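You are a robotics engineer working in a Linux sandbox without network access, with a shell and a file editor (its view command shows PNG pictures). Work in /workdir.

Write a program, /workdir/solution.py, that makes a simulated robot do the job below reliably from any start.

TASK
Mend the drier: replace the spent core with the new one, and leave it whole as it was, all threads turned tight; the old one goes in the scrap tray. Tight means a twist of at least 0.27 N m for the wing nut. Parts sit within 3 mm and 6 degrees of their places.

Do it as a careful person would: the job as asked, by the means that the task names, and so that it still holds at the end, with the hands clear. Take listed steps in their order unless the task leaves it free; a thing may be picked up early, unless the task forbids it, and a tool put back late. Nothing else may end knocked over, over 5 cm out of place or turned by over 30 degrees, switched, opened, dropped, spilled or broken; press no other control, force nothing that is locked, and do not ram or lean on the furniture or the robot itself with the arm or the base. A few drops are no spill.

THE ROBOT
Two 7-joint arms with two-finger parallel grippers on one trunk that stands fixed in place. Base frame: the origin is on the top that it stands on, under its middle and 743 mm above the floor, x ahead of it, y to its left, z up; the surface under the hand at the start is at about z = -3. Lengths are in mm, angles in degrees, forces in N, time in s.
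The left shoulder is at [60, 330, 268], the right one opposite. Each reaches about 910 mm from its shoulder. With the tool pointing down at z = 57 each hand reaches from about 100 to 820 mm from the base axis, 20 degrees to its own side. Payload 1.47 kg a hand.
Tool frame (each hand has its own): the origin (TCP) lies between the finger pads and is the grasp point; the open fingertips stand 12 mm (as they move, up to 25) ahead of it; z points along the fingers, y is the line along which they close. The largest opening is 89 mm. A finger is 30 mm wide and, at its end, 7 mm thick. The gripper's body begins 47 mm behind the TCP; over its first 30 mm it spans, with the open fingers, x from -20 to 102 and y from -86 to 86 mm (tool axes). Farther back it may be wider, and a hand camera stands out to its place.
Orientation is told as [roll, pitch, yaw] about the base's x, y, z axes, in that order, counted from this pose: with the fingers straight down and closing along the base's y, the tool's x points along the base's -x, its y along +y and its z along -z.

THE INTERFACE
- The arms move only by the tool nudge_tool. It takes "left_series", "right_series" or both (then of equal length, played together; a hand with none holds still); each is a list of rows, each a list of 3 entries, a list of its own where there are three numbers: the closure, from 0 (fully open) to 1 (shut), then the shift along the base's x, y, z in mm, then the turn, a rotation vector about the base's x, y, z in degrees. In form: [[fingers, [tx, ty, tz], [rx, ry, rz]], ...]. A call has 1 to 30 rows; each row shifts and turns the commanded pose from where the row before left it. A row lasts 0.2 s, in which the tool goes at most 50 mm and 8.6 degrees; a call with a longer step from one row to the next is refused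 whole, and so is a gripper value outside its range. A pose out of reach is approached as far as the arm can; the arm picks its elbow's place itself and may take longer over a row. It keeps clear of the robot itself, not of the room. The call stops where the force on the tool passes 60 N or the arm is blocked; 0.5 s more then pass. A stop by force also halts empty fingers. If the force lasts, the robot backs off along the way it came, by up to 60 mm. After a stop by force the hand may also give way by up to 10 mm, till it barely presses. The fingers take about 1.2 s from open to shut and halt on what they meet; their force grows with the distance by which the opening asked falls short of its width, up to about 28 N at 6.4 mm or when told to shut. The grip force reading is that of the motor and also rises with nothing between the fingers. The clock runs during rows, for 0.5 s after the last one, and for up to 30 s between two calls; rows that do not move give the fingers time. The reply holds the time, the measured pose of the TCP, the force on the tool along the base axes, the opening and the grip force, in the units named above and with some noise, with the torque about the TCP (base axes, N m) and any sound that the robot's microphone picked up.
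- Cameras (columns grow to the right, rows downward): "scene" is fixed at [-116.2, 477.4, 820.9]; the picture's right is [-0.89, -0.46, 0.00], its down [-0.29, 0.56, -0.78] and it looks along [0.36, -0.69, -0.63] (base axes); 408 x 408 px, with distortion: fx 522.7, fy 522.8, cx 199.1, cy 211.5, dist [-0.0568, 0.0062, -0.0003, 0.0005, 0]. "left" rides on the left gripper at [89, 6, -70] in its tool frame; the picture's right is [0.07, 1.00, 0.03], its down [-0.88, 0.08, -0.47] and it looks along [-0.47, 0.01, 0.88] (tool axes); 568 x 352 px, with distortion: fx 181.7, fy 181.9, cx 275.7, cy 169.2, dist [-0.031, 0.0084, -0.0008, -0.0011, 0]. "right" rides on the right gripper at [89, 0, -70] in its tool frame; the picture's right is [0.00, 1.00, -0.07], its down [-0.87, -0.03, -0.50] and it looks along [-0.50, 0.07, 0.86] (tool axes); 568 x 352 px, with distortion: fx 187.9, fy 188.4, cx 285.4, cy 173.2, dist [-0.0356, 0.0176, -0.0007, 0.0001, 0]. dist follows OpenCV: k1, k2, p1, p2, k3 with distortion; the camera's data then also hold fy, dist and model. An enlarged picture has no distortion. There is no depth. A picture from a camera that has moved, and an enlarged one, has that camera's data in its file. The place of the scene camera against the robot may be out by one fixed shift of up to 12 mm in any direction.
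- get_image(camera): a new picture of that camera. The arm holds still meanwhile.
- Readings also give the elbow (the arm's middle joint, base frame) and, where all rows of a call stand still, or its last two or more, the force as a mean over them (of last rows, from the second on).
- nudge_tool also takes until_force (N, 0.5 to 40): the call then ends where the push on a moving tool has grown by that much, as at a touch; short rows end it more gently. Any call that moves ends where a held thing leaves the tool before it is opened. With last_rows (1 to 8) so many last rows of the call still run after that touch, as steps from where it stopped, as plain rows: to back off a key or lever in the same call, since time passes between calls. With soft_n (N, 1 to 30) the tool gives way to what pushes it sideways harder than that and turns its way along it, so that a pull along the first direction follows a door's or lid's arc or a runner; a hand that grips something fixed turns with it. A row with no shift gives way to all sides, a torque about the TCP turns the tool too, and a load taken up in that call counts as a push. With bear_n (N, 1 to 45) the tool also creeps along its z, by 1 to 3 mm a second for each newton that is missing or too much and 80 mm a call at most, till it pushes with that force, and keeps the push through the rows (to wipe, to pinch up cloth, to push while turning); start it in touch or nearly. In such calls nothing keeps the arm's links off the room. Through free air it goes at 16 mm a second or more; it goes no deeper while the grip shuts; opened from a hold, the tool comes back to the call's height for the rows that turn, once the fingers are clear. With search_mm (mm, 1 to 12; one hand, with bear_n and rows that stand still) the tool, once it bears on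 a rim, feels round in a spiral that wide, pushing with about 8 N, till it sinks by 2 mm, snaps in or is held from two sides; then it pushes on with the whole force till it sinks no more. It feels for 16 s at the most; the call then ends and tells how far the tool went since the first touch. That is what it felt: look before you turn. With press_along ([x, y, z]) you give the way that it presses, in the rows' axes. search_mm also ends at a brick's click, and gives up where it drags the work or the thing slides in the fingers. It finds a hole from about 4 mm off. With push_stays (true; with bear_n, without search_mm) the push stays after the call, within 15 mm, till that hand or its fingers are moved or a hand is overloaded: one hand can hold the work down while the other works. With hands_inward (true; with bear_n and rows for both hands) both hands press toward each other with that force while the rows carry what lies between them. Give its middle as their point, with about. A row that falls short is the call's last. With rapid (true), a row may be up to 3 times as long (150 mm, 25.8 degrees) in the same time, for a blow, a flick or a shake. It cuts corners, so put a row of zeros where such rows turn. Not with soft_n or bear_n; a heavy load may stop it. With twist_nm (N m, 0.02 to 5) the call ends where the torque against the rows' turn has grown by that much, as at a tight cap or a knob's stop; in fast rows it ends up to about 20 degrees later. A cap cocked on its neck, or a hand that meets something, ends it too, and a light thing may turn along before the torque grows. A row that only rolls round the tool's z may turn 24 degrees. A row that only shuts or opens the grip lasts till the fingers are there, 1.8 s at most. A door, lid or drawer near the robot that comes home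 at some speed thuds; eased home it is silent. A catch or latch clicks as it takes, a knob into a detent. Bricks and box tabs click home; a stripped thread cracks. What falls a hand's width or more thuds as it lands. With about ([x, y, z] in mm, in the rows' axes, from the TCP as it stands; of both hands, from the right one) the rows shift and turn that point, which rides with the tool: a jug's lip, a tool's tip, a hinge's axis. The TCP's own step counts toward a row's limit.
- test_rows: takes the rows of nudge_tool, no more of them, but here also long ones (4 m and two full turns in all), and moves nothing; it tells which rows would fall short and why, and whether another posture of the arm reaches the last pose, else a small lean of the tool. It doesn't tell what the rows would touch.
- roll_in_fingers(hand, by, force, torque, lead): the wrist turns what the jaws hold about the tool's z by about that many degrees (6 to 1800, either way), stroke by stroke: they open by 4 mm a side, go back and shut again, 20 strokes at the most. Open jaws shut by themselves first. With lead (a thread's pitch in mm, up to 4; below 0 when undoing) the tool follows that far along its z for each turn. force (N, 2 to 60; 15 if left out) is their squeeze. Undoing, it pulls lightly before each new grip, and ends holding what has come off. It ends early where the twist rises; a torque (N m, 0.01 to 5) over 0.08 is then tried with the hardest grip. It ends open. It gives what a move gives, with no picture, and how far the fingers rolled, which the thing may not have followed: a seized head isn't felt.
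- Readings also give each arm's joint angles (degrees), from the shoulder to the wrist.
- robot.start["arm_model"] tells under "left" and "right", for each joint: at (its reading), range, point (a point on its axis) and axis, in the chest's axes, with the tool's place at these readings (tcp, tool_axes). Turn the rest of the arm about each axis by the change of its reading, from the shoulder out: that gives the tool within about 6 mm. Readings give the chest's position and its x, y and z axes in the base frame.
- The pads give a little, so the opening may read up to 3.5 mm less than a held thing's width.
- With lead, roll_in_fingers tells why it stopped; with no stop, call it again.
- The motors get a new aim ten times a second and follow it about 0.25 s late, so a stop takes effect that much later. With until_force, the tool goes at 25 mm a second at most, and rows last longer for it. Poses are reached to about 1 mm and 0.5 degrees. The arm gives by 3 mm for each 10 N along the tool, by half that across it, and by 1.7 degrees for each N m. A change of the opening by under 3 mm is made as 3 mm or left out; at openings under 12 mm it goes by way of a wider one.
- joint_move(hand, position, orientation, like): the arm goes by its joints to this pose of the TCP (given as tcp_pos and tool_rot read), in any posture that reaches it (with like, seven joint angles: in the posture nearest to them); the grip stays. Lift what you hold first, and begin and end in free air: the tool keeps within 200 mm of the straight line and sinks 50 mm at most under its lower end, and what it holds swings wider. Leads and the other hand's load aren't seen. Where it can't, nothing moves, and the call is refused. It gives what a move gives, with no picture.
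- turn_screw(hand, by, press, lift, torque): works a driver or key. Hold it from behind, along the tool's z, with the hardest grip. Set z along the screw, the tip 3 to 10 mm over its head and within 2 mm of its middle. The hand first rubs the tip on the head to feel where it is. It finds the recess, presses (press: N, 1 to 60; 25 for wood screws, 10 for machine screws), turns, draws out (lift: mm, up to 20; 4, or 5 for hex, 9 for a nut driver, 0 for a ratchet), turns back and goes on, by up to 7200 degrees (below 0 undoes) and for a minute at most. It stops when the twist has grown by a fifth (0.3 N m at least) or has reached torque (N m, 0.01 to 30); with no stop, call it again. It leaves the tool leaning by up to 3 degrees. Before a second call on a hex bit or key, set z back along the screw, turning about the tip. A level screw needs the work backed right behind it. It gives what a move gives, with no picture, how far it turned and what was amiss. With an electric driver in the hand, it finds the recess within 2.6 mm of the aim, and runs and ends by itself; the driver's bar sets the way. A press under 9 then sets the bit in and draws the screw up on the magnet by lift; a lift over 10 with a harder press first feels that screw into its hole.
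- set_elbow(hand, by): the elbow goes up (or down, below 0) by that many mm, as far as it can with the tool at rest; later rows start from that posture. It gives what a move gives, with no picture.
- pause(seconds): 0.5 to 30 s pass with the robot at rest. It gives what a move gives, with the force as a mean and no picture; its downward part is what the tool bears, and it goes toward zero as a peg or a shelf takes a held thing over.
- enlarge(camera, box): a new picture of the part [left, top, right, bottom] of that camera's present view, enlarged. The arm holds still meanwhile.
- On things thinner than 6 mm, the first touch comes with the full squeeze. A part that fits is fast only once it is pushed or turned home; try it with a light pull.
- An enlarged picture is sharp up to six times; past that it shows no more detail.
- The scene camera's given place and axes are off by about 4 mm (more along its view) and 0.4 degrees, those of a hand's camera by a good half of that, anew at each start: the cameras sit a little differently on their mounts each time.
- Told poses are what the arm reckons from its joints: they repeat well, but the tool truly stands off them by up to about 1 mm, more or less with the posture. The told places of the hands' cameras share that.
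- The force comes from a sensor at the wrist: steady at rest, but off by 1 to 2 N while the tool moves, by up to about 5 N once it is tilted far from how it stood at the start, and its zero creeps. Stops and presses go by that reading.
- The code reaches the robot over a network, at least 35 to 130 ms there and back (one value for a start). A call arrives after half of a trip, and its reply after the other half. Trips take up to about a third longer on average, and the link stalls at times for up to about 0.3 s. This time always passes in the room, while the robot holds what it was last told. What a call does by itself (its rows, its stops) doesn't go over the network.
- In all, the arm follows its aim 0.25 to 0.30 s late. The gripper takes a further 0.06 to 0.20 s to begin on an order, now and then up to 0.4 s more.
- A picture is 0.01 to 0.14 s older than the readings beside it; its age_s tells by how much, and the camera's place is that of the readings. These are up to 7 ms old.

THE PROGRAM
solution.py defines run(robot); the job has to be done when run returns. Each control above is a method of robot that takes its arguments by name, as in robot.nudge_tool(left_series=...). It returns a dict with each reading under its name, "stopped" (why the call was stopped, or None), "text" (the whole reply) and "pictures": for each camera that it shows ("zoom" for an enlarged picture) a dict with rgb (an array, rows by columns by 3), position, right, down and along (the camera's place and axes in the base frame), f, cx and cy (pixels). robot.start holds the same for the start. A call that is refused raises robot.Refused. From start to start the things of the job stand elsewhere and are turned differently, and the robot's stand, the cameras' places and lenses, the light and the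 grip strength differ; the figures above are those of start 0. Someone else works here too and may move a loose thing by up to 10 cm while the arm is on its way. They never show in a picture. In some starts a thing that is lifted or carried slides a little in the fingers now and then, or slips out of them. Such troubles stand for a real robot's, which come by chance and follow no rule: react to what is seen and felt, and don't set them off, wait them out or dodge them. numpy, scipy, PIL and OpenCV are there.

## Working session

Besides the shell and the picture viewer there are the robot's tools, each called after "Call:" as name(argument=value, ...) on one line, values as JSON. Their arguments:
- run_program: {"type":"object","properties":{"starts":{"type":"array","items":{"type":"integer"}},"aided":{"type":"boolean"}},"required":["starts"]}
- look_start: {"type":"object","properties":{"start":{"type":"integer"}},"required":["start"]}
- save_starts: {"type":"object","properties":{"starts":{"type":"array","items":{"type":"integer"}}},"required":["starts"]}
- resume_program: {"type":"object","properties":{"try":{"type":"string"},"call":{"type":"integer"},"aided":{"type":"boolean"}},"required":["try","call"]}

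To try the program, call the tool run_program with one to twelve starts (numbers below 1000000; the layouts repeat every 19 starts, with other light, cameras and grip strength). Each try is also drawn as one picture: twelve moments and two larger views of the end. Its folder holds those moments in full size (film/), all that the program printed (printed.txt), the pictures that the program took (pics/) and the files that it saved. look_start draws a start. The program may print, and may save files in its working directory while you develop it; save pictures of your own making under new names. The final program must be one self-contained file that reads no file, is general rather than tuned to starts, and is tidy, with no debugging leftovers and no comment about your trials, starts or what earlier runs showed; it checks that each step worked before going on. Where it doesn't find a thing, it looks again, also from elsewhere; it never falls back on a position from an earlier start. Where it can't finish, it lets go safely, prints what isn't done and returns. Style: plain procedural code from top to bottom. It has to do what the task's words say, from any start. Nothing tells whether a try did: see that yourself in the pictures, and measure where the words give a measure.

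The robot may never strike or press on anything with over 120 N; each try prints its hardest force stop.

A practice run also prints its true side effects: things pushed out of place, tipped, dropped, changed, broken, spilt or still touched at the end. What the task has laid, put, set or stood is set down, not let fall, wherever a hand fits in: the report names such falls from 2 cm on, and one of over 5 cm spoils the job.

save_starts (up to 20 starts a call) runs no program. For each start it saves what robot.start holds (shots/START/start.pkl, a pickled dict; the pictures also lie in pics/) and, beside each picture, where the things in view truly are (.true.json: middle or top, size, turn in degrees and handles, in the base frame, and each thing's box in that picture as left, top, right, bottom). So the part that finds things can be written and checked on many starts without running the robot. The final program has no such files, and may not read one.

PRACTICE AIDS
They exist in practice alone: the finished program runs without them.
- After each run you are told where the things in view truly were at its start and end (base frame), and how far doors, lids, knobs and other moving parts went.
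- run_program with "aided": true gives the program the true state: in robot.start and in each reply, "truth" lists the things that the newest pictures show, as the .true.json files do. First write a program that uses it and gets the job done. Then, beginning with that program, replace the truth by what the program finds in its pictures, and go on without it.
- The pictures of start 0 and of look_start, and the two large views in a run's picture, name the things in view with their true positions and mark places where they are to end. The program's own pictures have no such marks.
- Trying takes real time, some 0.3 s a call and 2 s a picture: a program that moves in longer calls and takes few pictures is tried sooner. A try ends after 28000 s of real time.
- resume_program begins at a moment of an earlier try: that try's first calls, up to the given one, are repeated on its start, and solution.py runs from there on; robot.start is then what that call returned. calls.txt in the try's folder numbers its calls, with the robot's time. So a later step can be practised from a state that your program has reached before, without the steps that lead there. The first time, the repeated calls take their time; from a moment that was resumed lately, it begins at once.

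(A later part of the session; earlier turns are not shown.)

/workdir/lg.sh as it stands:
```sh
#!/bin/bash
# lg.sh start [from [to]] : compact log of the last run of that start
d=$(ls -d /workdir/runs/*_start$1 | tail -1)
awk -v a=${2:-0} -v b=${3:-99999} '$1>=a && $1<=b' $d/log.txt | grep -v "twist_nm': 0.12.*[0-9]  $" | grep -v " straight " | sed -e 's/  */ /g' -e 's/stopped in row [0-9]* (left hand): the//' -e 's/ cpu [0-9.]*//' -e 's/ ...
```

Call:
run_program(starts=[1,2,6,7,8,9,12,14,15,5,11,4], aided=true)

```text
start 1: the program ran to its end; ended at 1489 s after 991 calls; force stops 0; side effects: none; picture: runs/035_start1/film.png
truly, at the start (base frame, mm): new core middle [63.0, -168.0, 39.0], turned -174.0 degrees; drier shell middle [167.0, -75.0, 110.0], turned -84.0 degrees; wing nut middle [161.0, -15.0, 167.0], turned -84.0 degrees; wing nut middle [173.0, -135.0, 167.0], turned -84.0 degrees; scrap tray top [312.0, 83.0, 1.0], turned -92.0 degrees; leaflet middle [433.0, -306.0, 126.0], turned -80.0 degrees; scrap tray middle [312.0, 83.0, 15.0], turned -92.0 degrees
truly, at the end (base frame, mm): drier shell middle [167.0, -75.0, 110.0], turned -84.0 degrees; wing nut middle [161.0, -15.0, 167.0], turned -164.0 degrees; wing nut middle [173.0, -135.0, 167.0], turned 155.0 degrees; spent core middle [313.0, 81.0, 43.0], turned -80.0 degrees; scrap tray top [312.0, 83.0, 1.0], turned -92.0 degrees; leaflet middle [433.0, -306.0, 126.0], turned -80.0 degrees
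Mishap: the spring plate has slipped.
Mishap: the spent core is not where it was.
Mishap: the new core has slipped.
The drier is mended.

start 2: the program ran to its end; ended at 1718 s after 1107 calls; force stops 0; side effects: none; picture: runs/035_start2/film.png
truly, at the start (base frame, mm): new core middle [382.0, -66.0, 36.0], turned 81.0 degrees; drier shell middle [266.0, -28.0, 109.0], turned -97.0 degrees; wing nut middle [273.0, 33.0, 166.0], turned -97.0 degrees; wing nut middle [259.0, -89.0, 166.0], turned -97.0 degrees; scrap tray top [356.0, 223.0, -2.0], turned -102.0 degrees; scrap tray middle [356.0, 223.0, 11.0], turned -102.0 degrees
truly, at the end (base frame, mm): drier shell middle [266.0, -28.0, 109.0], turned 83.0 degrees; wing nut middle [273.0, 33.0, 166.0], turned 1.0 degrees; wing nut middle [259.0, -89.0, 166.0], turned -69.0 degrees; spent core middle [356.0, 223.0, 40.0], turned -17.0 degrees; scrap tray top [356.0, 223.0, -2.0], turned -102.0 degrees; leaflet middle [436.0, -455.0, 123.0], turned -81.0 degrees
Mishap: the spring plate has slipped.
Mishap: the spent core has slipped.
Mishap: the hand cannot get at the spent core.
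Mishap: the hand cannot get at the spent core.
Mishap: the shell has slipped.
The drier is mended.

start 6: the program ran to its end; ended at 1295 s after 788 calls; force stops 0; side effects: none; picture: runs/035_start6/film.png
truly, at the start (base frame, mm): new core middle [260.0, -168.0, 37.0], turned 17.0 degrees; drier shell middle [306.0, -5.0, 108.0], turned -96.0 degrees; wing nut middle [312.0, 55.0, 165.0], turned -96.0 degrees; wing nut middle [300.0, -65.0, 166.0], turned -81.0 degrees; scrap tray top [249.0, 299.0, 0.0], turned -90.0 degrees; leaflet middle [542.0, -288.0, 126.0], turned -90.0 degrees; scrap tray middle [249.0, 299.0, 14.0], turned -90.0 degrees
truly, at the end (base frame, mm): drier shell middle [307.0, -5.0, 108.0], turned -96.0 degrees; wing nut middle [312.0, 55.0, 165.0], turned 126.0 degrees; wing nut middle [300.0, -65.0, 165.0], turned -79.0 degrees; spent core middle [249.0, 298.0, 41.0], turned -80.0 degrees
Mishap: the wing nut has slipped.
Mishap: the spring plate has slipped.
The drier is mended.

start 7: the program ran to its end; ended at 1166 s after 739 calls; force stops 0; side effects: none; picture: runs/035_start7/film.png
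truly, at the start (base frame, mm): new core middle [124.0, -155.0, 38.0], turned 23.0 degrees; drier shell middle [275.0, -88.0, 108.0], turned -90.0 degrees; wing nut middle [275.0, -29.0, 166.0], turned 35.0 degrees; wing nut middle [275.0, -148.0, 164.0], turned -90.0 degrees; scrap tray top [199.0, 151.0, 1.0], turned -137.0 degrees; leaflet middle [506.0, -259.0, 133.0], turned -100.0 degrees; scrap tray middle [199.0, 151.0, 14.0], turned -137.0 degrees
truly, at the end (base frame, mm): drier shell middle [276.0, -89.0, 108.0], turned -90.0 degrees; wing nut middle [275.0, -29.0, 164.0], turned -84.0 degrees; wing nut middle [275.0, -148.0, 164.0], turned -93.0 degrees; spent core middle [198.0, 151.0, 42.0], turned -81.0 degrees; scrap tray top [199.0, 151.0, 1.0], turned -137.0 degrees
Mishap: the shell has slipped.
Mishap: the wing nut has slipped.
The drier is mended.

start 8: the program ran to its end; ended at 1216 s after 849 calls; force stops 0; side effects: none; picture: runs/035_start8/film.png
truly, at the start (base frame, mm): new core middle [201.0, -180.0, 30.0], turned -115.0 degrees; drier shell middle [303.0, -58.0, 97.0], turned -97.0 degrees; wing nut middle [310.0, -2.0, 151.0], turned -158.0 degrees; wing nut middle [296.0, -115.0, 152.0], turned 122.0 degrees; scrap tray top [396.0, 208.0, -5.0], turned -101.0 degrees; scrap tray middle [396.0, 208.0, 8.0], turned -101.0 degrees; leaflet middle [431.0, -481.0, 118.0], turned -115.0 degrees
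truly, at the end (base frame, mm): drier shell middle [303.0, -59.0, 97.0], turned -97.0 degrees; wing nut middle [310.0, -2.0, 150.0], turned -47.0 degrees; wing nut middle [296.0, -115.0, 150.0], turned -89.0 degrees; spent core middle [395.0, 206.0, 34.0], turned -72.0 degrees; leaflet middle [431.0, -481.0, 118.0], turned -115.0 degrees
Mishap: the spent core has slipped.
Mishap: the spring plate has slipped.
The drier is mended.

start 9: the program ran to its end; ended at 1490 s after 920 calls; force stops 0; side effects: none; picture: runs/035_start9/film.png
truly, at the start (base frame, mm): new core middle [83.0, -137.0, 38.0], turned 137.0 degrees; drier shell middle [245.0, -89.0, 108.0], turned -89.0 degrees; wing nut middle [244.0, -30.0, 164.0], turned -157.0 degrees; wing nut middle [245.0, -148.0, 163.0], turned -89.0 degrees; scrap tray top [213.0, 185.0, 1.0], turned -39.0 degrees; leaflet middle [466.0, -427.0, 132.0], turned -100.0 degrees
truly, at the end (base frame, mm): drier shell middle [245.0, -90.0, 108.0], turned -89.0 degrees; wing nut middle [244.0, -30.0, 163.0], turned 79.0 degrees; wing nut middle [245.0, -148.0, 163.0], turned 58.0 degrees; spent core middle [215.0, 183.0, 42.0], turned -80.0 degrees
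Mishap: the new core has slipped.
Mishap: the wing nut has slipped.
Mishap: the wing nut is not where it was.
The drier is mended.

start 12: the program ran to its end; ended at 1856 s after 1189 calls; force stops 0; side effects: none; picture: runs/035_start12/film.png
truly, at the start (base frame, mm): new core middle [445.0, 14.0, 36.0], turned 29.0 degrees; drier shell middle [325.0, 8.0, 104.0], turned -86.0 degrees; wing nut middle [321.0, 66.0, 158.0], turned -86.0 degrees; wing nut middle [329.0, -50.0, 159.0], turned -78.0 degrees; scrap tray top [445.0, 299.0, 0.0], turned -63.0 degrees; leaflet middle [534.0, -286.0, 123.0], turned -107.0 degrees; scrap tray middle [445.0, 299.0, 13.0], turned -63.0 degrees
truly, at the end (base frame, mm): drier shell middle [326.0, 8.0, 104.0], turned -86.0 degrees; wing nut middle [321.0, 66.0, 158.0], turned 40.0 degrees; wing nut middle [329.0, -50.0, 158.0], turned -136.0 degrees; spent core middle [448.0, 293.0, 40.0], turned -81.0 degrees; scrap tray top [445.0, 299.0, 0.0], turned -63.0 degrees
Mishap: the spring plate has slipped.
Mishap: the spring plate is not where it was.
Mishap: the shell has slipped.
The drier is mended.

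start 14: the program ran to its end; ended at 1529 s after 982 calls; force stops 0; side effects: none; picture: runs/035_start14/film.png
truly, at the start (base frame, mm): new core middle [100.0, -42.0, 38.0], turned 151.0 degrees; drier shell middle [254.0, -97.0, 108.0], turned -92.0 degrees; wing nut middle [256.0, -37.0, 164.0], turned -92.0 degrees; wing nut middle [252.0, -156.0, 165.0], turned -69.0 degrees; scrap tray top [262.0, 138.0, 1.0], turned -106.0 degrees; leaflet middle [420.0, -275.0, 131.0], turned -93.0 degrees; scrap tray middle [262.0, 138.0, 14.0], turned -106.0 degrees
truly, at the end (base frame, mm): new core middle [100.0, -42.0, 38.0], turned 151.0 degrees; drier shell middle [254.0, -97.0, 108.0], turned -92.0 degrees; wing nut middle [206.0, 15.0, 5.0], turned 73.0 degrees; wing nut middle [431.0, 69.0, 9.0], turned -120.0 degrees; scrap tray top [262.0, 139.0, 1.0], turned -106.0 degrees; leaflet middle [420.0, -275.0, 131.0], turned -93.0 degrees; scrap tray middle [262.0, 139.0, 14.0], turned -106.0 degrees
Mishap: the wing nut has slipped.
Mishap: something is in the way of the wing nut.
Mishap: something is in the way of the wing nut.
Mishap: something is in the way of the wing nut.
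Mishap: something is in the way of the wing nut.
Mishap: something is in the way of the wing nut.
Mishap: something is in the way of the wing nut.
Mishap: something is in the way of the wing nut.
Mishap: something is in the way of the wing nut.
Mishap: something is in the way of the wing nut.
Mishap: something is in the way of the wing nut.
Mishap: something is in the way of the wing nut.
Mishap: something is in the way of the wing nut.
Mishap: something is in the way of the wing nut.
Mishap: something is in the way of the wing nut.
Stopped: the job does not get on. Not done: set a wing nut aside; set the shell aside; set the spring plate aside; put the spent core in the scrap tray; put the new core in its place; put the spring plate in its place; put the shell in its place; put a wing nut on; tighten a wing nut; put a wing nut on; tighten a wing nut.

start 15: the program ran to its end; ended at 1224 s after 810 calls; force stops 0; side effects: none; picture: runs/035_start15/film.png
truly, at the start (base frame, mm): new core middle [253.0, -313.0, 40.0], turned -24.0 degrees; drier shell middle [333.0, -104.0, 113.0], turned -85.0 degrees; wing nut middle [328.0, -43.0, 173.0], turned 106.0 degrees; wing nut middle [339.0, -166.0, 171.0], turned -85.0 degrees; scrap tray top [421.0, 125.0, 1.0], turned -99.0 degrees; scrap tray middle [421.0, 125.0, 14.0], turned -99.0 degrees; leaflet middle [522.0, -329.0, 121.0], turned -93.0 degrees
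truly, at the end (base frame, mm): drier shell middle [333.0, -105.0, 113.0], turned -85.0 degrees; wing nut middle [328.0, -43.0, 171.0], turned -163.0 degrees; wing nut middle [339.0, -166.0, 171.0], turned -2.0 degrees; spent core middle [420.0, 122.0, 44.0], turned -80.0 degrees; scrap tray top [421.0, 125.0, 1.0], turned -99.0 degrees; scrap tray middle [421.0, 125.0, 14.0], turned -99.0 degrees
Mishap: the spent core has slipped.
Mishap: the spring plate has slipped.
The drier is mended.

start 5: the program ran to its end; ended at 1193 s after 596 calls; force stops 0; side effects: none; picture: runs/035_start5/film.png
truly, at the start (base frame, mm): new core middle [121.0, -25.0, 34.0], turned 81.0 degrees; drier shell middle [278.0, -36.0, 106.0], turned -86.0 degrees; wing nut middle [274.0, 25.0, 166.0], turned -102.0 degrees; wing nut middle [282.0, -98.0, 166.0], turned 42.0 degrees; scrap tray top [304.0, 218.0, -5.0], turned -71.0 degrees; leaflet middle [534.0, -202.0, 126.0], turned -76.0 degrees; scrap tray middle [304.0, 218.0, 9.0], turned -71.0 degrees
truly, at the end (base frame, mm): new core middle [121.0, -25.0, 34.0], turned 81.0 degrees; spring plate middle [278.0, -36.0, 127.0], turned -86.0 degrees; drier shell middle [264.0, 116.0, 27.0], turned -98.0 degrees; wing nut middle [147.0, 69.0, 4.0], turned -120.0 degrees; wing nut middle [417.0, 85.0, 4.0], turned -100.0 degrees; spent core middle [278.0, -36.0, 76.0], turned -86.0 degrees; scrap tray top [291.0, 251.0, -5.0], turned -77.0 degrees; leaflet middle [534.0, -202.0, 126.0], turned -76.0 degrees
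Mishap: the wing nut has slipped.
Mishap: a wing nut does not come off.
Mishap: the fingers have missed a wing nut.
Mishap: a wing nut does not come off.
Mishap: the shell has slipped.
Stopped: cannot find the shell. Not done: set the shell aside; set the spring plate aside; put the spent core in the scrap tray; put the new core in its place; put the spring plate in its place; put the shell in its place; put a wing nut on; tighten a wing nut; put a wing nut on; tighten a wing nut.

start 11: the program ran to its end; ended at 1215 s after 796 calls; force stops 0; side effects: none; picture: runs/035_start11/film.png
truly, at the start (base frame, mm): new core middle [96.0, -220.0, 30.0], turned -114.0 degrees; drier shell middle [245.0, -95.0, 95.0], turned -93.0 degrees; wing nut middle [249.0, -40.0, 146.0], turned -93.0 degrees; wing nut middle [242.0, -150.0, 148.0], turned -27.0 degrees; scrap tray top [304.0, 161.0, -4.0], turned -90.0 degrees; scrap tray middle [304.0, 161.0, 10.0], turned -90.0 degrees; leaflet middle [457.0, -477.0, 125.0], turned -93.0 degrees
truly, at the end (base frame, mm): drier shell middle [246.0, -95.0, 95.0], turned -94.0 degrees; wing nut middle [249.0, -40.0, 146.0], turned -3.0 degrees; wing nut middle [242.0, -150.0, 146.0], turned -65.0 degrees; spent core middle [305.0, 160.0, 34.0], turned -80.0 degrees; scrap tray top [304.0, 161.0, -4.0], turned -90.0 degrees; leaflet middle [457.0, -477.0, 125.0], turned -93.0 degrees
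Mishap: the spring plate has slipped.
The drier is mended.

start 4: the program ran to its end; ended at 1306 s after 803 calls; force stops 0; side effects: none; picture: runs/035_start4/film.png
truly, at the start (base frame, mm): new core middle [450.0, 45.0, 33.0], turned 167.0 degrees; drier shell middle [335.0, -53.0, 103.0], turned -86.0 degrees; wing nut middle [331.0, 7.0, 160.0], turned 7.0 degrees; wing nut middle [340.0, -113.0, 160.0], turned -86.0 degrees; scrap tray top [228.0, 129.0, -5.0], turned -40.0 degrees; scrap tray middle [228.0, 129.0, 9.0], turned -40.0 degrees
truly, at the end (base frame, mm): new core middle [481.0, 187.0, 17.0], turned 163.0 degrees; spring plate middle [47.0, -108.0, 11.0], turned 84.0 degrees; drier shell middle [356.0, 296.0, 62.0], turned -80.0 degrees; wing nut middle [415.0, 145.0, 4.0], turned -100.0 degrees; wing nut middle [190.0, -110.0, 4.0], turned 60.0 degrees; spent core middle [335.0, -53.0, 74.0], turned -86.0 degrees; scrap tray top [228.0, 129.0, -5.0], turned -40.0 degrees; scrap tray middle [228.0, 129.0, 9.0], turned -40.0 degrees
Mishap: the spring plate has slipped.
Mishap: the spring plate is not where it was.
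Stopped: cannot find the spring plate. Not done: set the spring plate aside; put the spent core in the scrap tray; put the new core in its place; put the spring plate in its place; put the shell in its place; put a wing nut on; tighten a wing nut; put a wing nut on; tighten a wing nut.
```

```bash
cd /workdir && W=190 ./lg.sh 5 80 640 | grep -v "identify -> 0.[0-9]* \(shell\|scrap\|new\)" | head -60
```

```text
 109.3 identify -> 0.31 wing nut [280.6 -97.5 165.4] foot 152.5 yaw 41.6 tilt 0.3 | true [282, -98, 166] foot 153.0 yaw 42.0 tilt 0 v24-25 q 0.86 l 0.36 c68
 118.1 identify -> 0.33 wing nut [273. 25.3 166.5] foot 153.6 yaw 77.7 tilt 0.2 | true [274, 25, 166] foot 154.0 yaw -102.0 tilt 0 v26-27 q 0.88 l 0.38 c75
 128.3 straddle -> (180, np.float64(161.59717823473397)) wing nut [280.6 -97.3 165.4] foot 152.5 yaw 41.6 tilt 0.0 | true [282, -98, 166] foot 153.0 yaw 42.0 tilt 0 c82
 226.5 . {} [317.1, -48.6, 215.0] -114.4 F [-0.1, 0.3, -0.4] Tz 0.0 w 0.0 the held thing left the tool; the comman 
 230.3 PRINT Mishap: the wing nut has slipped.
 269.6 identify -> 0.3 wing nut [273.5 25.2 167.3] foot 154.4 yaw 77.8 tilt 0.5 | true [274, 25, 166] foot 154.0 yaw -102.0 tilt 0 v34-35 q 0.81 l 0.37 c166
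 313.4 identify -> 0.31 wing nut [280.7 -97.2 171.7] foot 158.9 yaw -117.9 tilt 0.1 | true [282, -98, 172] foot 159.0 yaw -118.0 tilt 0 v40-41 q 0.85 l 0.37 c181
 321.6 identify -> 0.34 wing nut [280.7 -97.6 171.7] foot 158.9 yaw -118.1 tilt 0.1 | true [282, -98, 172] foot 159.0 yaw -118.0 tilt 0 v42-43 q 0.89 l 0.38 c187
 321.6 hunt -> True wing nut [280.7 -97.6 171.7] foot 158.9 yaw -118.1 tilt 0.1 | true [282, -98, 172] foot 159.0 yaw -118.0 tilt 0 v36-43 c187
 328.5 straddle -> (180, np.float64(1.9091003861541367)) wing nut [280.7 -97.3 171.7] foot 158.9 yaw -118.1 tilt 0.0 | true [282, -98, 172] foot 159.0 yaw -118.0 tilt 0 c192
 332.3 . {} [307.0, -85.5, 199.0] 178.7 F [1.2, 0.2, -0.7] Tz 0.0 w 0.0 the held thing left the tool; the comman 
 333.7 PRINT Mishap: a wing nut does not come off.
 364.3 identify -> 0.3 wing nut [280.8 -97.3 172. ] foot 159.1 yaw -117.0 tilt 0.1 | true [282, -98, 172] foot 159.0 yaw -117.0 tilt 0 v50-51 q 0.81 l 0.37 c222
 370.1 identify -> 0.28 wing nut [272.9 25.6 166. ] foot 153.1 yaw 77.5 tilt 0.4 | true [274, 25, 166] foot 154.0 yaw -102.0 tilt 0 v52-53 q 0.78 l 0.35 c228
 380.1 straddle -> (180, np.float64(168.0075512067791)) wing nut [280.7 -97.2 172. ] foot 159.1 yaw -117.0 tilt 0.0 | true [282, -98, 172] foot 159.0 yaw -117.0 tilt 0 c233
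 389.8 PRINT Mishap: the fingers have missed a wing nut.
 424.1 identify -> 0.33 wing nut [280.8 -97.4 171.9] foot 159.1 yaw -117.1 tilt 0.1 | true [282, -98, 172] foot 159.0 yaw -117.0 tilt 0 v60-61 q 0.88 l 0.37 c269
 430.2 identify -> 0.26 wing nut [273.1 25.6 166.6] foot 153.7 yaw 77.6 tilt 0.3 | true [274, 25, 166] foot 154.0 yaw -102.0 tilt 0 v62-63 q 0.72 l 0.37 c275
 438.4 straddle -> (180, np.float64(2.8562560384183655)) wing nut [280.7 -97.2 171.9] foot 159.1 yaw -117.1 tilt 0.0 | true [282, -98, 172] foot 159.0 yaw -117.0 tilt 0 c280
 441.8 . {} [280.2, -97.0, 198.6] 173.3 F [1.6, -0.9, -0.9] Tz -0.01 w 5.2 the held thing left the tool; the comman 
 443.0 PRINT Mishap: a wing nut does not come off.
 478.0 identify -> 0.26 wing nut [280.8 -97.4 172.2] foot 159.3 yaw 173.3 tilt 0.5 | true [282, -98, 172] foot 159.0 yaw -7.0 tilt 0 v70-71 q 0.74 l 0.35 c311
 484.6 identify -> 0.32 wing nut [273.1 25.5 166.2] foot 153.3 yaw 77.6 tilt 0.3 | true [274, 25, 166] foot 154.0 yaw -102.0 tilt 0 v72-73 q 0.89 l 0.36 c317
 490.7 straddle -> (180, np.float64(113.25817663601609)) wing nut [280.8 -97.2 172.2] foot 159.3 yaw 173.3 tilt 0.0 | true [282, -98, 172] foot 159.0 yaw -7.0 tilt 0 c322
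 508.8 look_in_hand -> True wing nut [415.4 84.9 26.4] foot 13.5 yaw 80.2 tilt 0.1 | true [416, 86, 26] foot 13.0 yaw -100.0 tilt 0 v75-75 grip [0.2 -0. 39.6] [-0.1 0.2] q 0.76 l 0.12 c333
 513.1 . {'until_force': 5} [416.2, 84.9, 30.4] -99.9 F [1.0, 0.0, 0.3] Tz -0.01 w 5.2 the force on the tool changed by as much 
 513.1 lower_onto -> None wing nut [415. 85. 3.9] foot -9.0 yaw 80.0 tilt 0.0 | true [416, 86, 26] foot 13.0 yaw -100.0 tilt 0 v74-75 c334
 513.1 tool [416.2 84.9 30.4] yaw -100 lean [0.1 -0. ] wrist 114 w 5.2
 514.3 take_nut_off -> None wing nut [415. 85. 3.9] foot -9.0 yaw 80.0 tilt 0.0 | true [416, 86, 26] foot 13.0 yaw -100.0 tilt 0 v74-75 c335
 523.6 identify -> 0.32 wing nut [415.9 85.4 4.4] foot -8.5 yaw 80.2 tilt 0.3 | true [417, 85, 4] foot -9.0 yaw -100.0 tilt 0 v76-78 q 0.87 l 0.36 c344
 531.2 straddle -> (180, np.float64(17.603155098398247)) wing nut [273. 25.4 166.2] foot 153.3 yaw 77.6 tilt 0.0 | true [274, 25, 166] foot 154.0 yaw -102.0 tilt 0 c348
 612.3 look_in_hand -> True wing nut [146.3 70.9 24.3] foot 11.4 yaw 59.9 tilt 0.2 | true [147, 70, 25] foot 12.0 yaw -120.0 tilt 0 v80-80 grip [0.2 -0.1 40. ] [0. 0.2] q 0.74 l 0.11 c392
 616.1 . {'until_force': 5} [146.1, 69.8, 30.9] -120.0 F [1.5, -0.3, 0.5] Tz 0.01 w 5.2 the force on the tool changed by as much 
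 616.1 lower_onto -> None wing nut [145. 70. 3.9] foot -9.0 yaw 60.0 tilt 0.0 | true [147, 70, 25] foot 12.0 yaw -120.0 tilt 0 v79-80 c393
 616.1 tool [146.1 69.8 30.9] yaw -120 lean [0.1 -0.2] wrist 121 w 5.2
 617.6 take_nut_off -> None wing nut [145. 70. 3.9] foot -9.0 yaw 60.0 tilt 0.0 | true [147, 70, 25] foot 12.0 yaw -120.0 tilt 0 v79-80 c394
 626.7 identify -> 0.31 wing nut [146.3 70. 3.8] foot -9.1 yaw 60.1 tilt 0.1 | true [147, 69, 4] foot -9.0 yaw -120.0 tilt 0 v81-82 q 0.89 l 0.35 c402
 632.4 still_there -> True shell [277. -35.9 108.2] foot 33.6 yaw 93.7 tilt 0.1 | true [278, -36, 106] foot 34.0 yaw -86.0 tilt 0 v84-84 q 0.78 l 0.20 c407
 637.6 pick -> None shell [277. -35.9 108.2] foot 33.6 yaw 93.7 tilt 0.1 | true [278, -36, 106] foot 34.0 yaw -86.0 tilt 0 v83-84 c410
 637.6 tool [277.2 -36. 179. ] yaw -176 lean [-0.1 -0.1] wrist 64 w 23.3
```

```bash
cd /workdir && W=190 ./lg.sh 14 330 640 | grep -v "identify -> 0.[0-9]* \(shell\|scrap\|new\)" | head -30; echo ======; W=190 ./lg.sh 4 360 1310 | grep -v "identify -> 0.0 " | head -50
```

```text
 334.2 . {'until_force': 4.5} [255.0, -36.3, 199.4] -120.2 F [-0.4, 1.1, 0.8] Tz 0.01 w 5.2 the force on the tool changed by as much 
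 347.4 DROP ('wing nut', 2, 'across', 0.25) [229.5 -20.5 216.7]
 356.7 PRINT Mishap: the wing nut has slipped.
 400.1 identify -> 0.36 wing nut [429.9 69.9 8.9] foot -3.6 yaw 60.4 tilt 0.3 | true [431, 69, 9] foot -3.0 yaw -120.0 tilt 0 v37-39 q 0.92 l 0.39 c233
 445.4 identify -> 0.18 wing nut [204.9 17.1 5.1] foot 4.2 yaw 72.3 tilt 86.1 | true [206, 15, 5] foot -3.0 yaw 73.0 tilt 90 v44-45 q 0.66 l 0.28 c248
 459.5 identify -> 0.24 wing nut [204.9 16.3 5. ] foot 5.1 yaw 73.3 tilt 90.5 | true [206, 15, 5] foot -3.0 yaw 73.0 tilt 90 v47-48 q 0.71 l 0.33 c256
 459.5 hunt -> True wing nut [204.9 16.3 5. ] foot 5.1 yaw 73.3 tilt 90.5 | true [206, 15, 5] foot -3.0 yaw 73.0 tilt 90 v40-48 c256
 476.6 still_there -> True wing nut [205.1 16.5 5. ] foot 5.1 yaw 73.0 tilt 90.5 | true [206, 15, 5] foot -3.0 yaw 73.0 tilt 90 v51-51 q 0.75 l 0.25 c263
 480.5 . {'until_force': 7} [206.4, 14.9, 28.7] -17.4 F [-2.0, 0.8, 2.9] Tz -0.02 w 58.0 the force on the tool changed by as much 
 480.5 PRINT Mishap: something is in the way of the wing nut.
 530.3 identify -> 0.35 wing nut [429.9 69.7 9.3] foot -3.2 yaw 60.5 tilt 0.4 | true [431, 69, 9] foot -3.0 yaw -120.0 tilt 0 v60-62 q 0.91 l 0.38 c303
 545.6 identify -> 0.24 wing nut [205. 16.3 5.2] foot 5.4 yaw 73.3 tilt 90.6 | true [206, 15, 5] foot -3.0 yaw 73.0 tilt 90 v64-65 q 0.71 l 0.34 c312
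 561.1 still_there -> True wing nut [205.2 16.6 5.2] foot 5.4 yaw 73.0 tilt 90.6 | true [206, 15, 5] foot -3.0 yaw 73.0 tilt 90 v68-68 q 0.76 l 0.26 c319
 564.4 . {'until_force': 7} [207.0, 15.7, 28.7] -17.1 F [-0.2, 0.3, 3.0] Tz 0.04 w 58.0 the force on the tool changed by as much 
 564.4 PRINT Mishap: something is in the way of the wing nut.
 614.0 identify -> 0.36 wing nut [429.7 70.2 8.3] foot -4.2 yaw 60.5 tilt 0.1 | true [431, 69, 9] foot -3.0 yaw -120.0 tilt 0 v77-79 q 0.92 l 0.39 c358
 629.6 identify -> 0.25 wing nut [204.8 16.3 4.9] foot 5.0 yaw 73.3 tilt 90.3 | true [206, 15, 5] foot -3.0 yaw 73.0 tilt 90 v81-82 q 0.72 l 0.35 c367
======
 360.4 identify -> 0.33 wing nut [415.7 144.9 3.9] foot -8.8 yaw -99.8 tilt 0.2 | true [415, 145, 4] foot -9.0 yaw -100.0 tilt 0 v31-32 q 0.94 l 0.35 c214
 365.6 still_there -> True shell [335.8 -53. 105.4] foot 32.2 yaw 94.1 tilt 0.1 | true [335, -53, 103] foot 33.0 yaw -86.0 tilt 0 v34-34 q 0.87 l 0.28 c219
 372.9 pick -> None shell [335.8 -53. 105.4] foot 32.2 yaw 94.1 tilt 0.1 | true [335, -53, 103] foot 33.0 yaw -86.0 tilt 0 v33-34 c225
 372.9 tool [335.7 -52.7 175.2] yaw -176 lean [-0.4 0.1] wrist 60 w 22.8
 380.7 look_in_hand -> True shell [353.7 295.7 84.5] foot 11.3 yaw 100.1 tilt 0.4 | true [354, 295, 83] foot 12.0 yaw -80.0 tilt 0 v36-36 grip [-0.5 -0.7 143.2] [0. 0.3] q 0.76 l 0.23 c229
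 385.5 . {'until_force': 14} [356.1, 295.7, 133.8] -169.8 F [-0.5, 0.0, -1.9] Tz -0.01 w 22.8 the force on the tool changed by as much 
 385.5 lower_onto -> None shell [355. 295. 63.5] foot -9.8 yaw 100.0 tilt 0.0 | true [354, 295, 83] foot 12.0 yaw -80.0 tilt 0 v35-36 c230
 385.5 tool [356.1 295.7 133.8] yaw -170 lean [-0.3 0. ] wrist 20 w 22.8
 395.0 identify -> 0.26 shell [356.3 295. 63.9] foot -9.4 yaw 100.1 tilt 0.2 | true [356, 296, 62] foot -9.0 yaw -80.0 tilt 0 v37-38 q 0.86 l 0.31 c239
 402.0 identify -> 0.3 spring plate [335.5 -53. 122.2] foot 106.7 yaw 93.9 tilt 0.1 | true [335, -53, 124] foot 107.0 yaw -86.0 tilt 0 v39-40 q 0.77 l 0.39 c245
 406.3 still_there -> True spring plate [335.6 -53.2 122.2] foot 106.7 yaw 94.1 tilt 0.1 | true [335, -53, 124] foot 107.0 yaw -86.0 tilt 0 v42-42 q 0.75 l 0.31 c250
 411.3 pick -> None spring plate [335.6 -53.2 122.2] foot 106.7 yaw 94.1 tilt 0.1 | true [335, -53, 124] foot 107.0 yaw -86.0 tilt 0 v41-42 c254
 411.3 tool [336. -53.1 146.2] yaw 124 lean [-0. 0.4] wrist -1 w 26.9
 415.3 DROP ('spring plate', 1, 'across', 0.2) [284. -44.1 172.3]
 424.1 PRINT Mishap: the spring plate has slipped.
 433.7 identify -> 0.28 shell [356.2 295.3 63.7] foot -9.6 yaw 100.1 tilt 0.2 | true [356, 296, 62] foot -9.0 yaw -80.0 tilt 0 v43-44 q 0.89 l 0.31 c269
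 443.2 identify -> 0.32 scrap tray [228.7 128.8 9.4] foot -8.0 yaw 50.4 tilt 0.0 | true [228, 129, 9] foot -9.0 yaw -40.0 tilt 0 v46-47 q 0.81 l 0.39 c278
 453.3 identify -> 0.3 new core [450.3 45.2 31.4] foot -10.2 yaw 4.0 tilt 0.2 | true [450, 45, 33] foot -9.0 yaw 167.0 tilt 0 v49-50 q 0.77 l 0.38 c286
 463.1 identify -> 0.21 spent core [335.6 -52.8 72.4] foot 30.8 yaw 94.6 tilt 0.4 | true [335, -53, 74] foot 33.0 yaw -86.0 tilt 0 v51-52 q 0.79 l 0.27 c293
 471.7 identify -> 0.32 wing nut [190. -110.1 3.5] foot -9.2 yaw -120.1 tilt 0.4 | true [190, -110, 4] foot -9.0 yaw 60.0 tilt 0 v54-55 q 0.88 l 0.36 c302
 481.1 identify -> 0.33 wing nut [415.9 144.9 3.8] foot -8.8 yaw -99.9 tilt 0.2 | true [415, 145, 4] foot -9.0 yaw -100.0 tilt 0 v57-58 q 0.93 l 0.36 c310
 521.6 x left hand would fall short: row 2 (row 2: the arm is stretched; short by 29.0 mm and 4.0 degrees; no clear posture reaches the las
 521.6 x left hand would fall short: row 7, 8, 9 (row 7: the arm is stretched; short by 6.0 mm and 14.0 degrees; no clear posture reaches t
 528.4 x left hand would fall short: row 4, 5 (row 4: the arm is stretched; short by 6.0 mm and 7.0 degrees; no clear posture reaches the l
 554.0 identify -> 0.12 spring plate [452.3 45.7 79.2] foot 63.8 yaw 57.9 tilt 5.0 | true [47, -108, 11] foot -23.0 yaw 84.0 tilt 118 v67-68 q 0.71 l 0.34 c365
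 563.0 identify -> 0.08 spring plate [451.4 45.9 78.2] foot 62.7 yaw 57.7 tilt 2.1 | true [47, -108, 11] foot -23.0 yaw 84.0 tilt 118 v69-70 q 0.48 l 0.24 c372
 563.0 hunt -> True spring plate [451.4 45.9 78.2] foot 62.7 yaw 57.7 tilt 2.1 | true [47, -108, 11] foot -23.0 yaw 84.0 tilt 118 v59-70 c372
 569.9 still_there -> False spring plate [451.4 45.9 78.2] foot 62.7 yaw 57.7 tilt 2.1 | true [47, -108, 11] foot -23.0 yaw 84.0 tilt 118 v72-72 q 0.44 l 0.13 c377
 569.9 PRINT Mishap: the spring plate is not where it was.
 579.1 identify -> 0.27 shell [356.6 295.4 63.7] foot -9.6 yaw 100.1 tilt 0.1 | true [356, 296, 62] foot -9.0 yaw -80.0 tilt 0 v73-74 q 0.90 l 0.30 c385
 588.3 identify -> 0.35 scrap tray [228.5 128.8 8.6] foot -8.9 yaw 50.4 tilt 0.0 | true [228, 129, 9] foot -9.0 yaw -40.0 tilt 0 v76-77 q 0.84 l 0.42 c394
 596.6 identify -> 0.19 spent core [335.4 -52.8 72.3] foot 30.7 yaw 94.6 tilt 0.3 | true [335, -53, 74] foot 33.0 yaw -86.0 tilt 0 v78-79 q 0.74 l 0.25 c400
 602.8 identify -> 0.1 spring plate [452.8 43.9 71. ] foot 86.4 yaw 5.4 tilt 177.2 | true [47, -108, 11] foot -23.0 yaw 84.0 tilt 118 v80-81 q 0.48 l 0.21 c406
 615.2 identify -> 0.33 wing nut [189.8 -110.4 3.8] foot -8.9 yaw -120.0 tilt 0.1 | true [190, -110, 4] foot -9.0 yaw 60.0 tilt 0 v83-84 q 0.92 l 0.36 c415
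 623.6 identify -> 0.31 wing nut [415.7 145.1 3.7] foot -9.0 yaw -99.9 tilt 0.0 | true [415, 145, 4] foot -9.0 yaw -100.0 tilt 0 v86-87 q 0.87 l 0.36 c423
 631.8 still_there -> True spring plate [453.4 43.8 71. ] foot 86.4 yaw 5.0 tilt 177.2 | true [47, -108, 11] foot -23.0 yaw 84.0 tilt 118 v89-89 q 0.57 l 0.23 c428
 637.7 pick -> None spring plate [453.4 43.8 71. ] foot 86.4 yaw 5.0 tilt 177.2 | true [47, -108, 11] foot -23.0 yaw 84.0 tilt 118 v88-89 c432
 637.7 tool [453.7 43.6 83.8] yaw 155 lean [-0. -0.1] wrist 8 w 52.8
 647.8 MOVED new core [[450.0, 45.0, 33.0]] [478.0, 188.0, 25.0] 139.0 79
 647.8 look_in_hand -> True spring plate [490. 221. 30.7] foot 33.3 yaw -27.8 tilt 99.6 | true [47, -108, 11] foot -23.0 yaw 84.0 tilt 118 v91-91 grip [-11.3 -1. 1.9] [22.1 0.5] q 0.39 l 0.1
 651.5 . {'until_force': 5} [495.2, 231.0, 30.0] 95.1 F [-3.2, 0.8, 0.9] Tz 0.44 w 52.8 the force on the tool changed by as much 
 651.5 lower_onto -> None spring plate [490. 220. 10.5] foot 18.0 yaw -49.1 tilt 119.0 | true [47, -108, 11] foot -23.0 yaw 84.0 tilt 118 v90-91 c437
 651.5 tool [495.2 231. 30. ] yaw 82 lean [-53.4 23.7] wrist -138 w 52.8
 661.6 MOVED new core [[477.0, 188.0, 24.0]] [481.0, 187.0, 17.0] 163.0 90
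 697.2 identify -> 0.21 new core [481.1 187.2 12.6] foot 13.0 yaw 161.6 tilt 90.5 | true [481, 187, 17] foot -18.0 yaw 163.0 tilt 90 v101-102 q 0.60 l 0.35 c470
 704.0 identify -> 0.23 new core [481.4 186.7 16.8] foot 16.6 yaw 163.2 tilt 89.6 | true [481, 187, 17] foot -18.0 yaw 163.0 tilt 90 v103-104 q 0.69 l 0.34 c476
 704.0 hunt -> True new core [481.4 186.7 16.8] foot 16.6 yaw 163.2 tilt 89.6 | true [481, 187, 17] foot -18.0 yaw 163.0 tilt 90 v97-104 c476
 776.3 hunt -> False spring plate [299.7 20.7 12. ] foot -1.4 yaw -100.0 tilt 30.0 | true [47, -108, 11] foot -23.0 yaw 84.0 tilt 118 v105-116 c518
 836.2 x left hand would fall short: row 7 (row 7: the arm is stretched; short by 5.0 mm and 34.0 degrees; no clear posture reaches the las
 844.5 x left hand would fall short: row 5 (row 5: the arm is stretched; short by 4.0 mm and 21.0 degrees; no clear posture reaches the las
```

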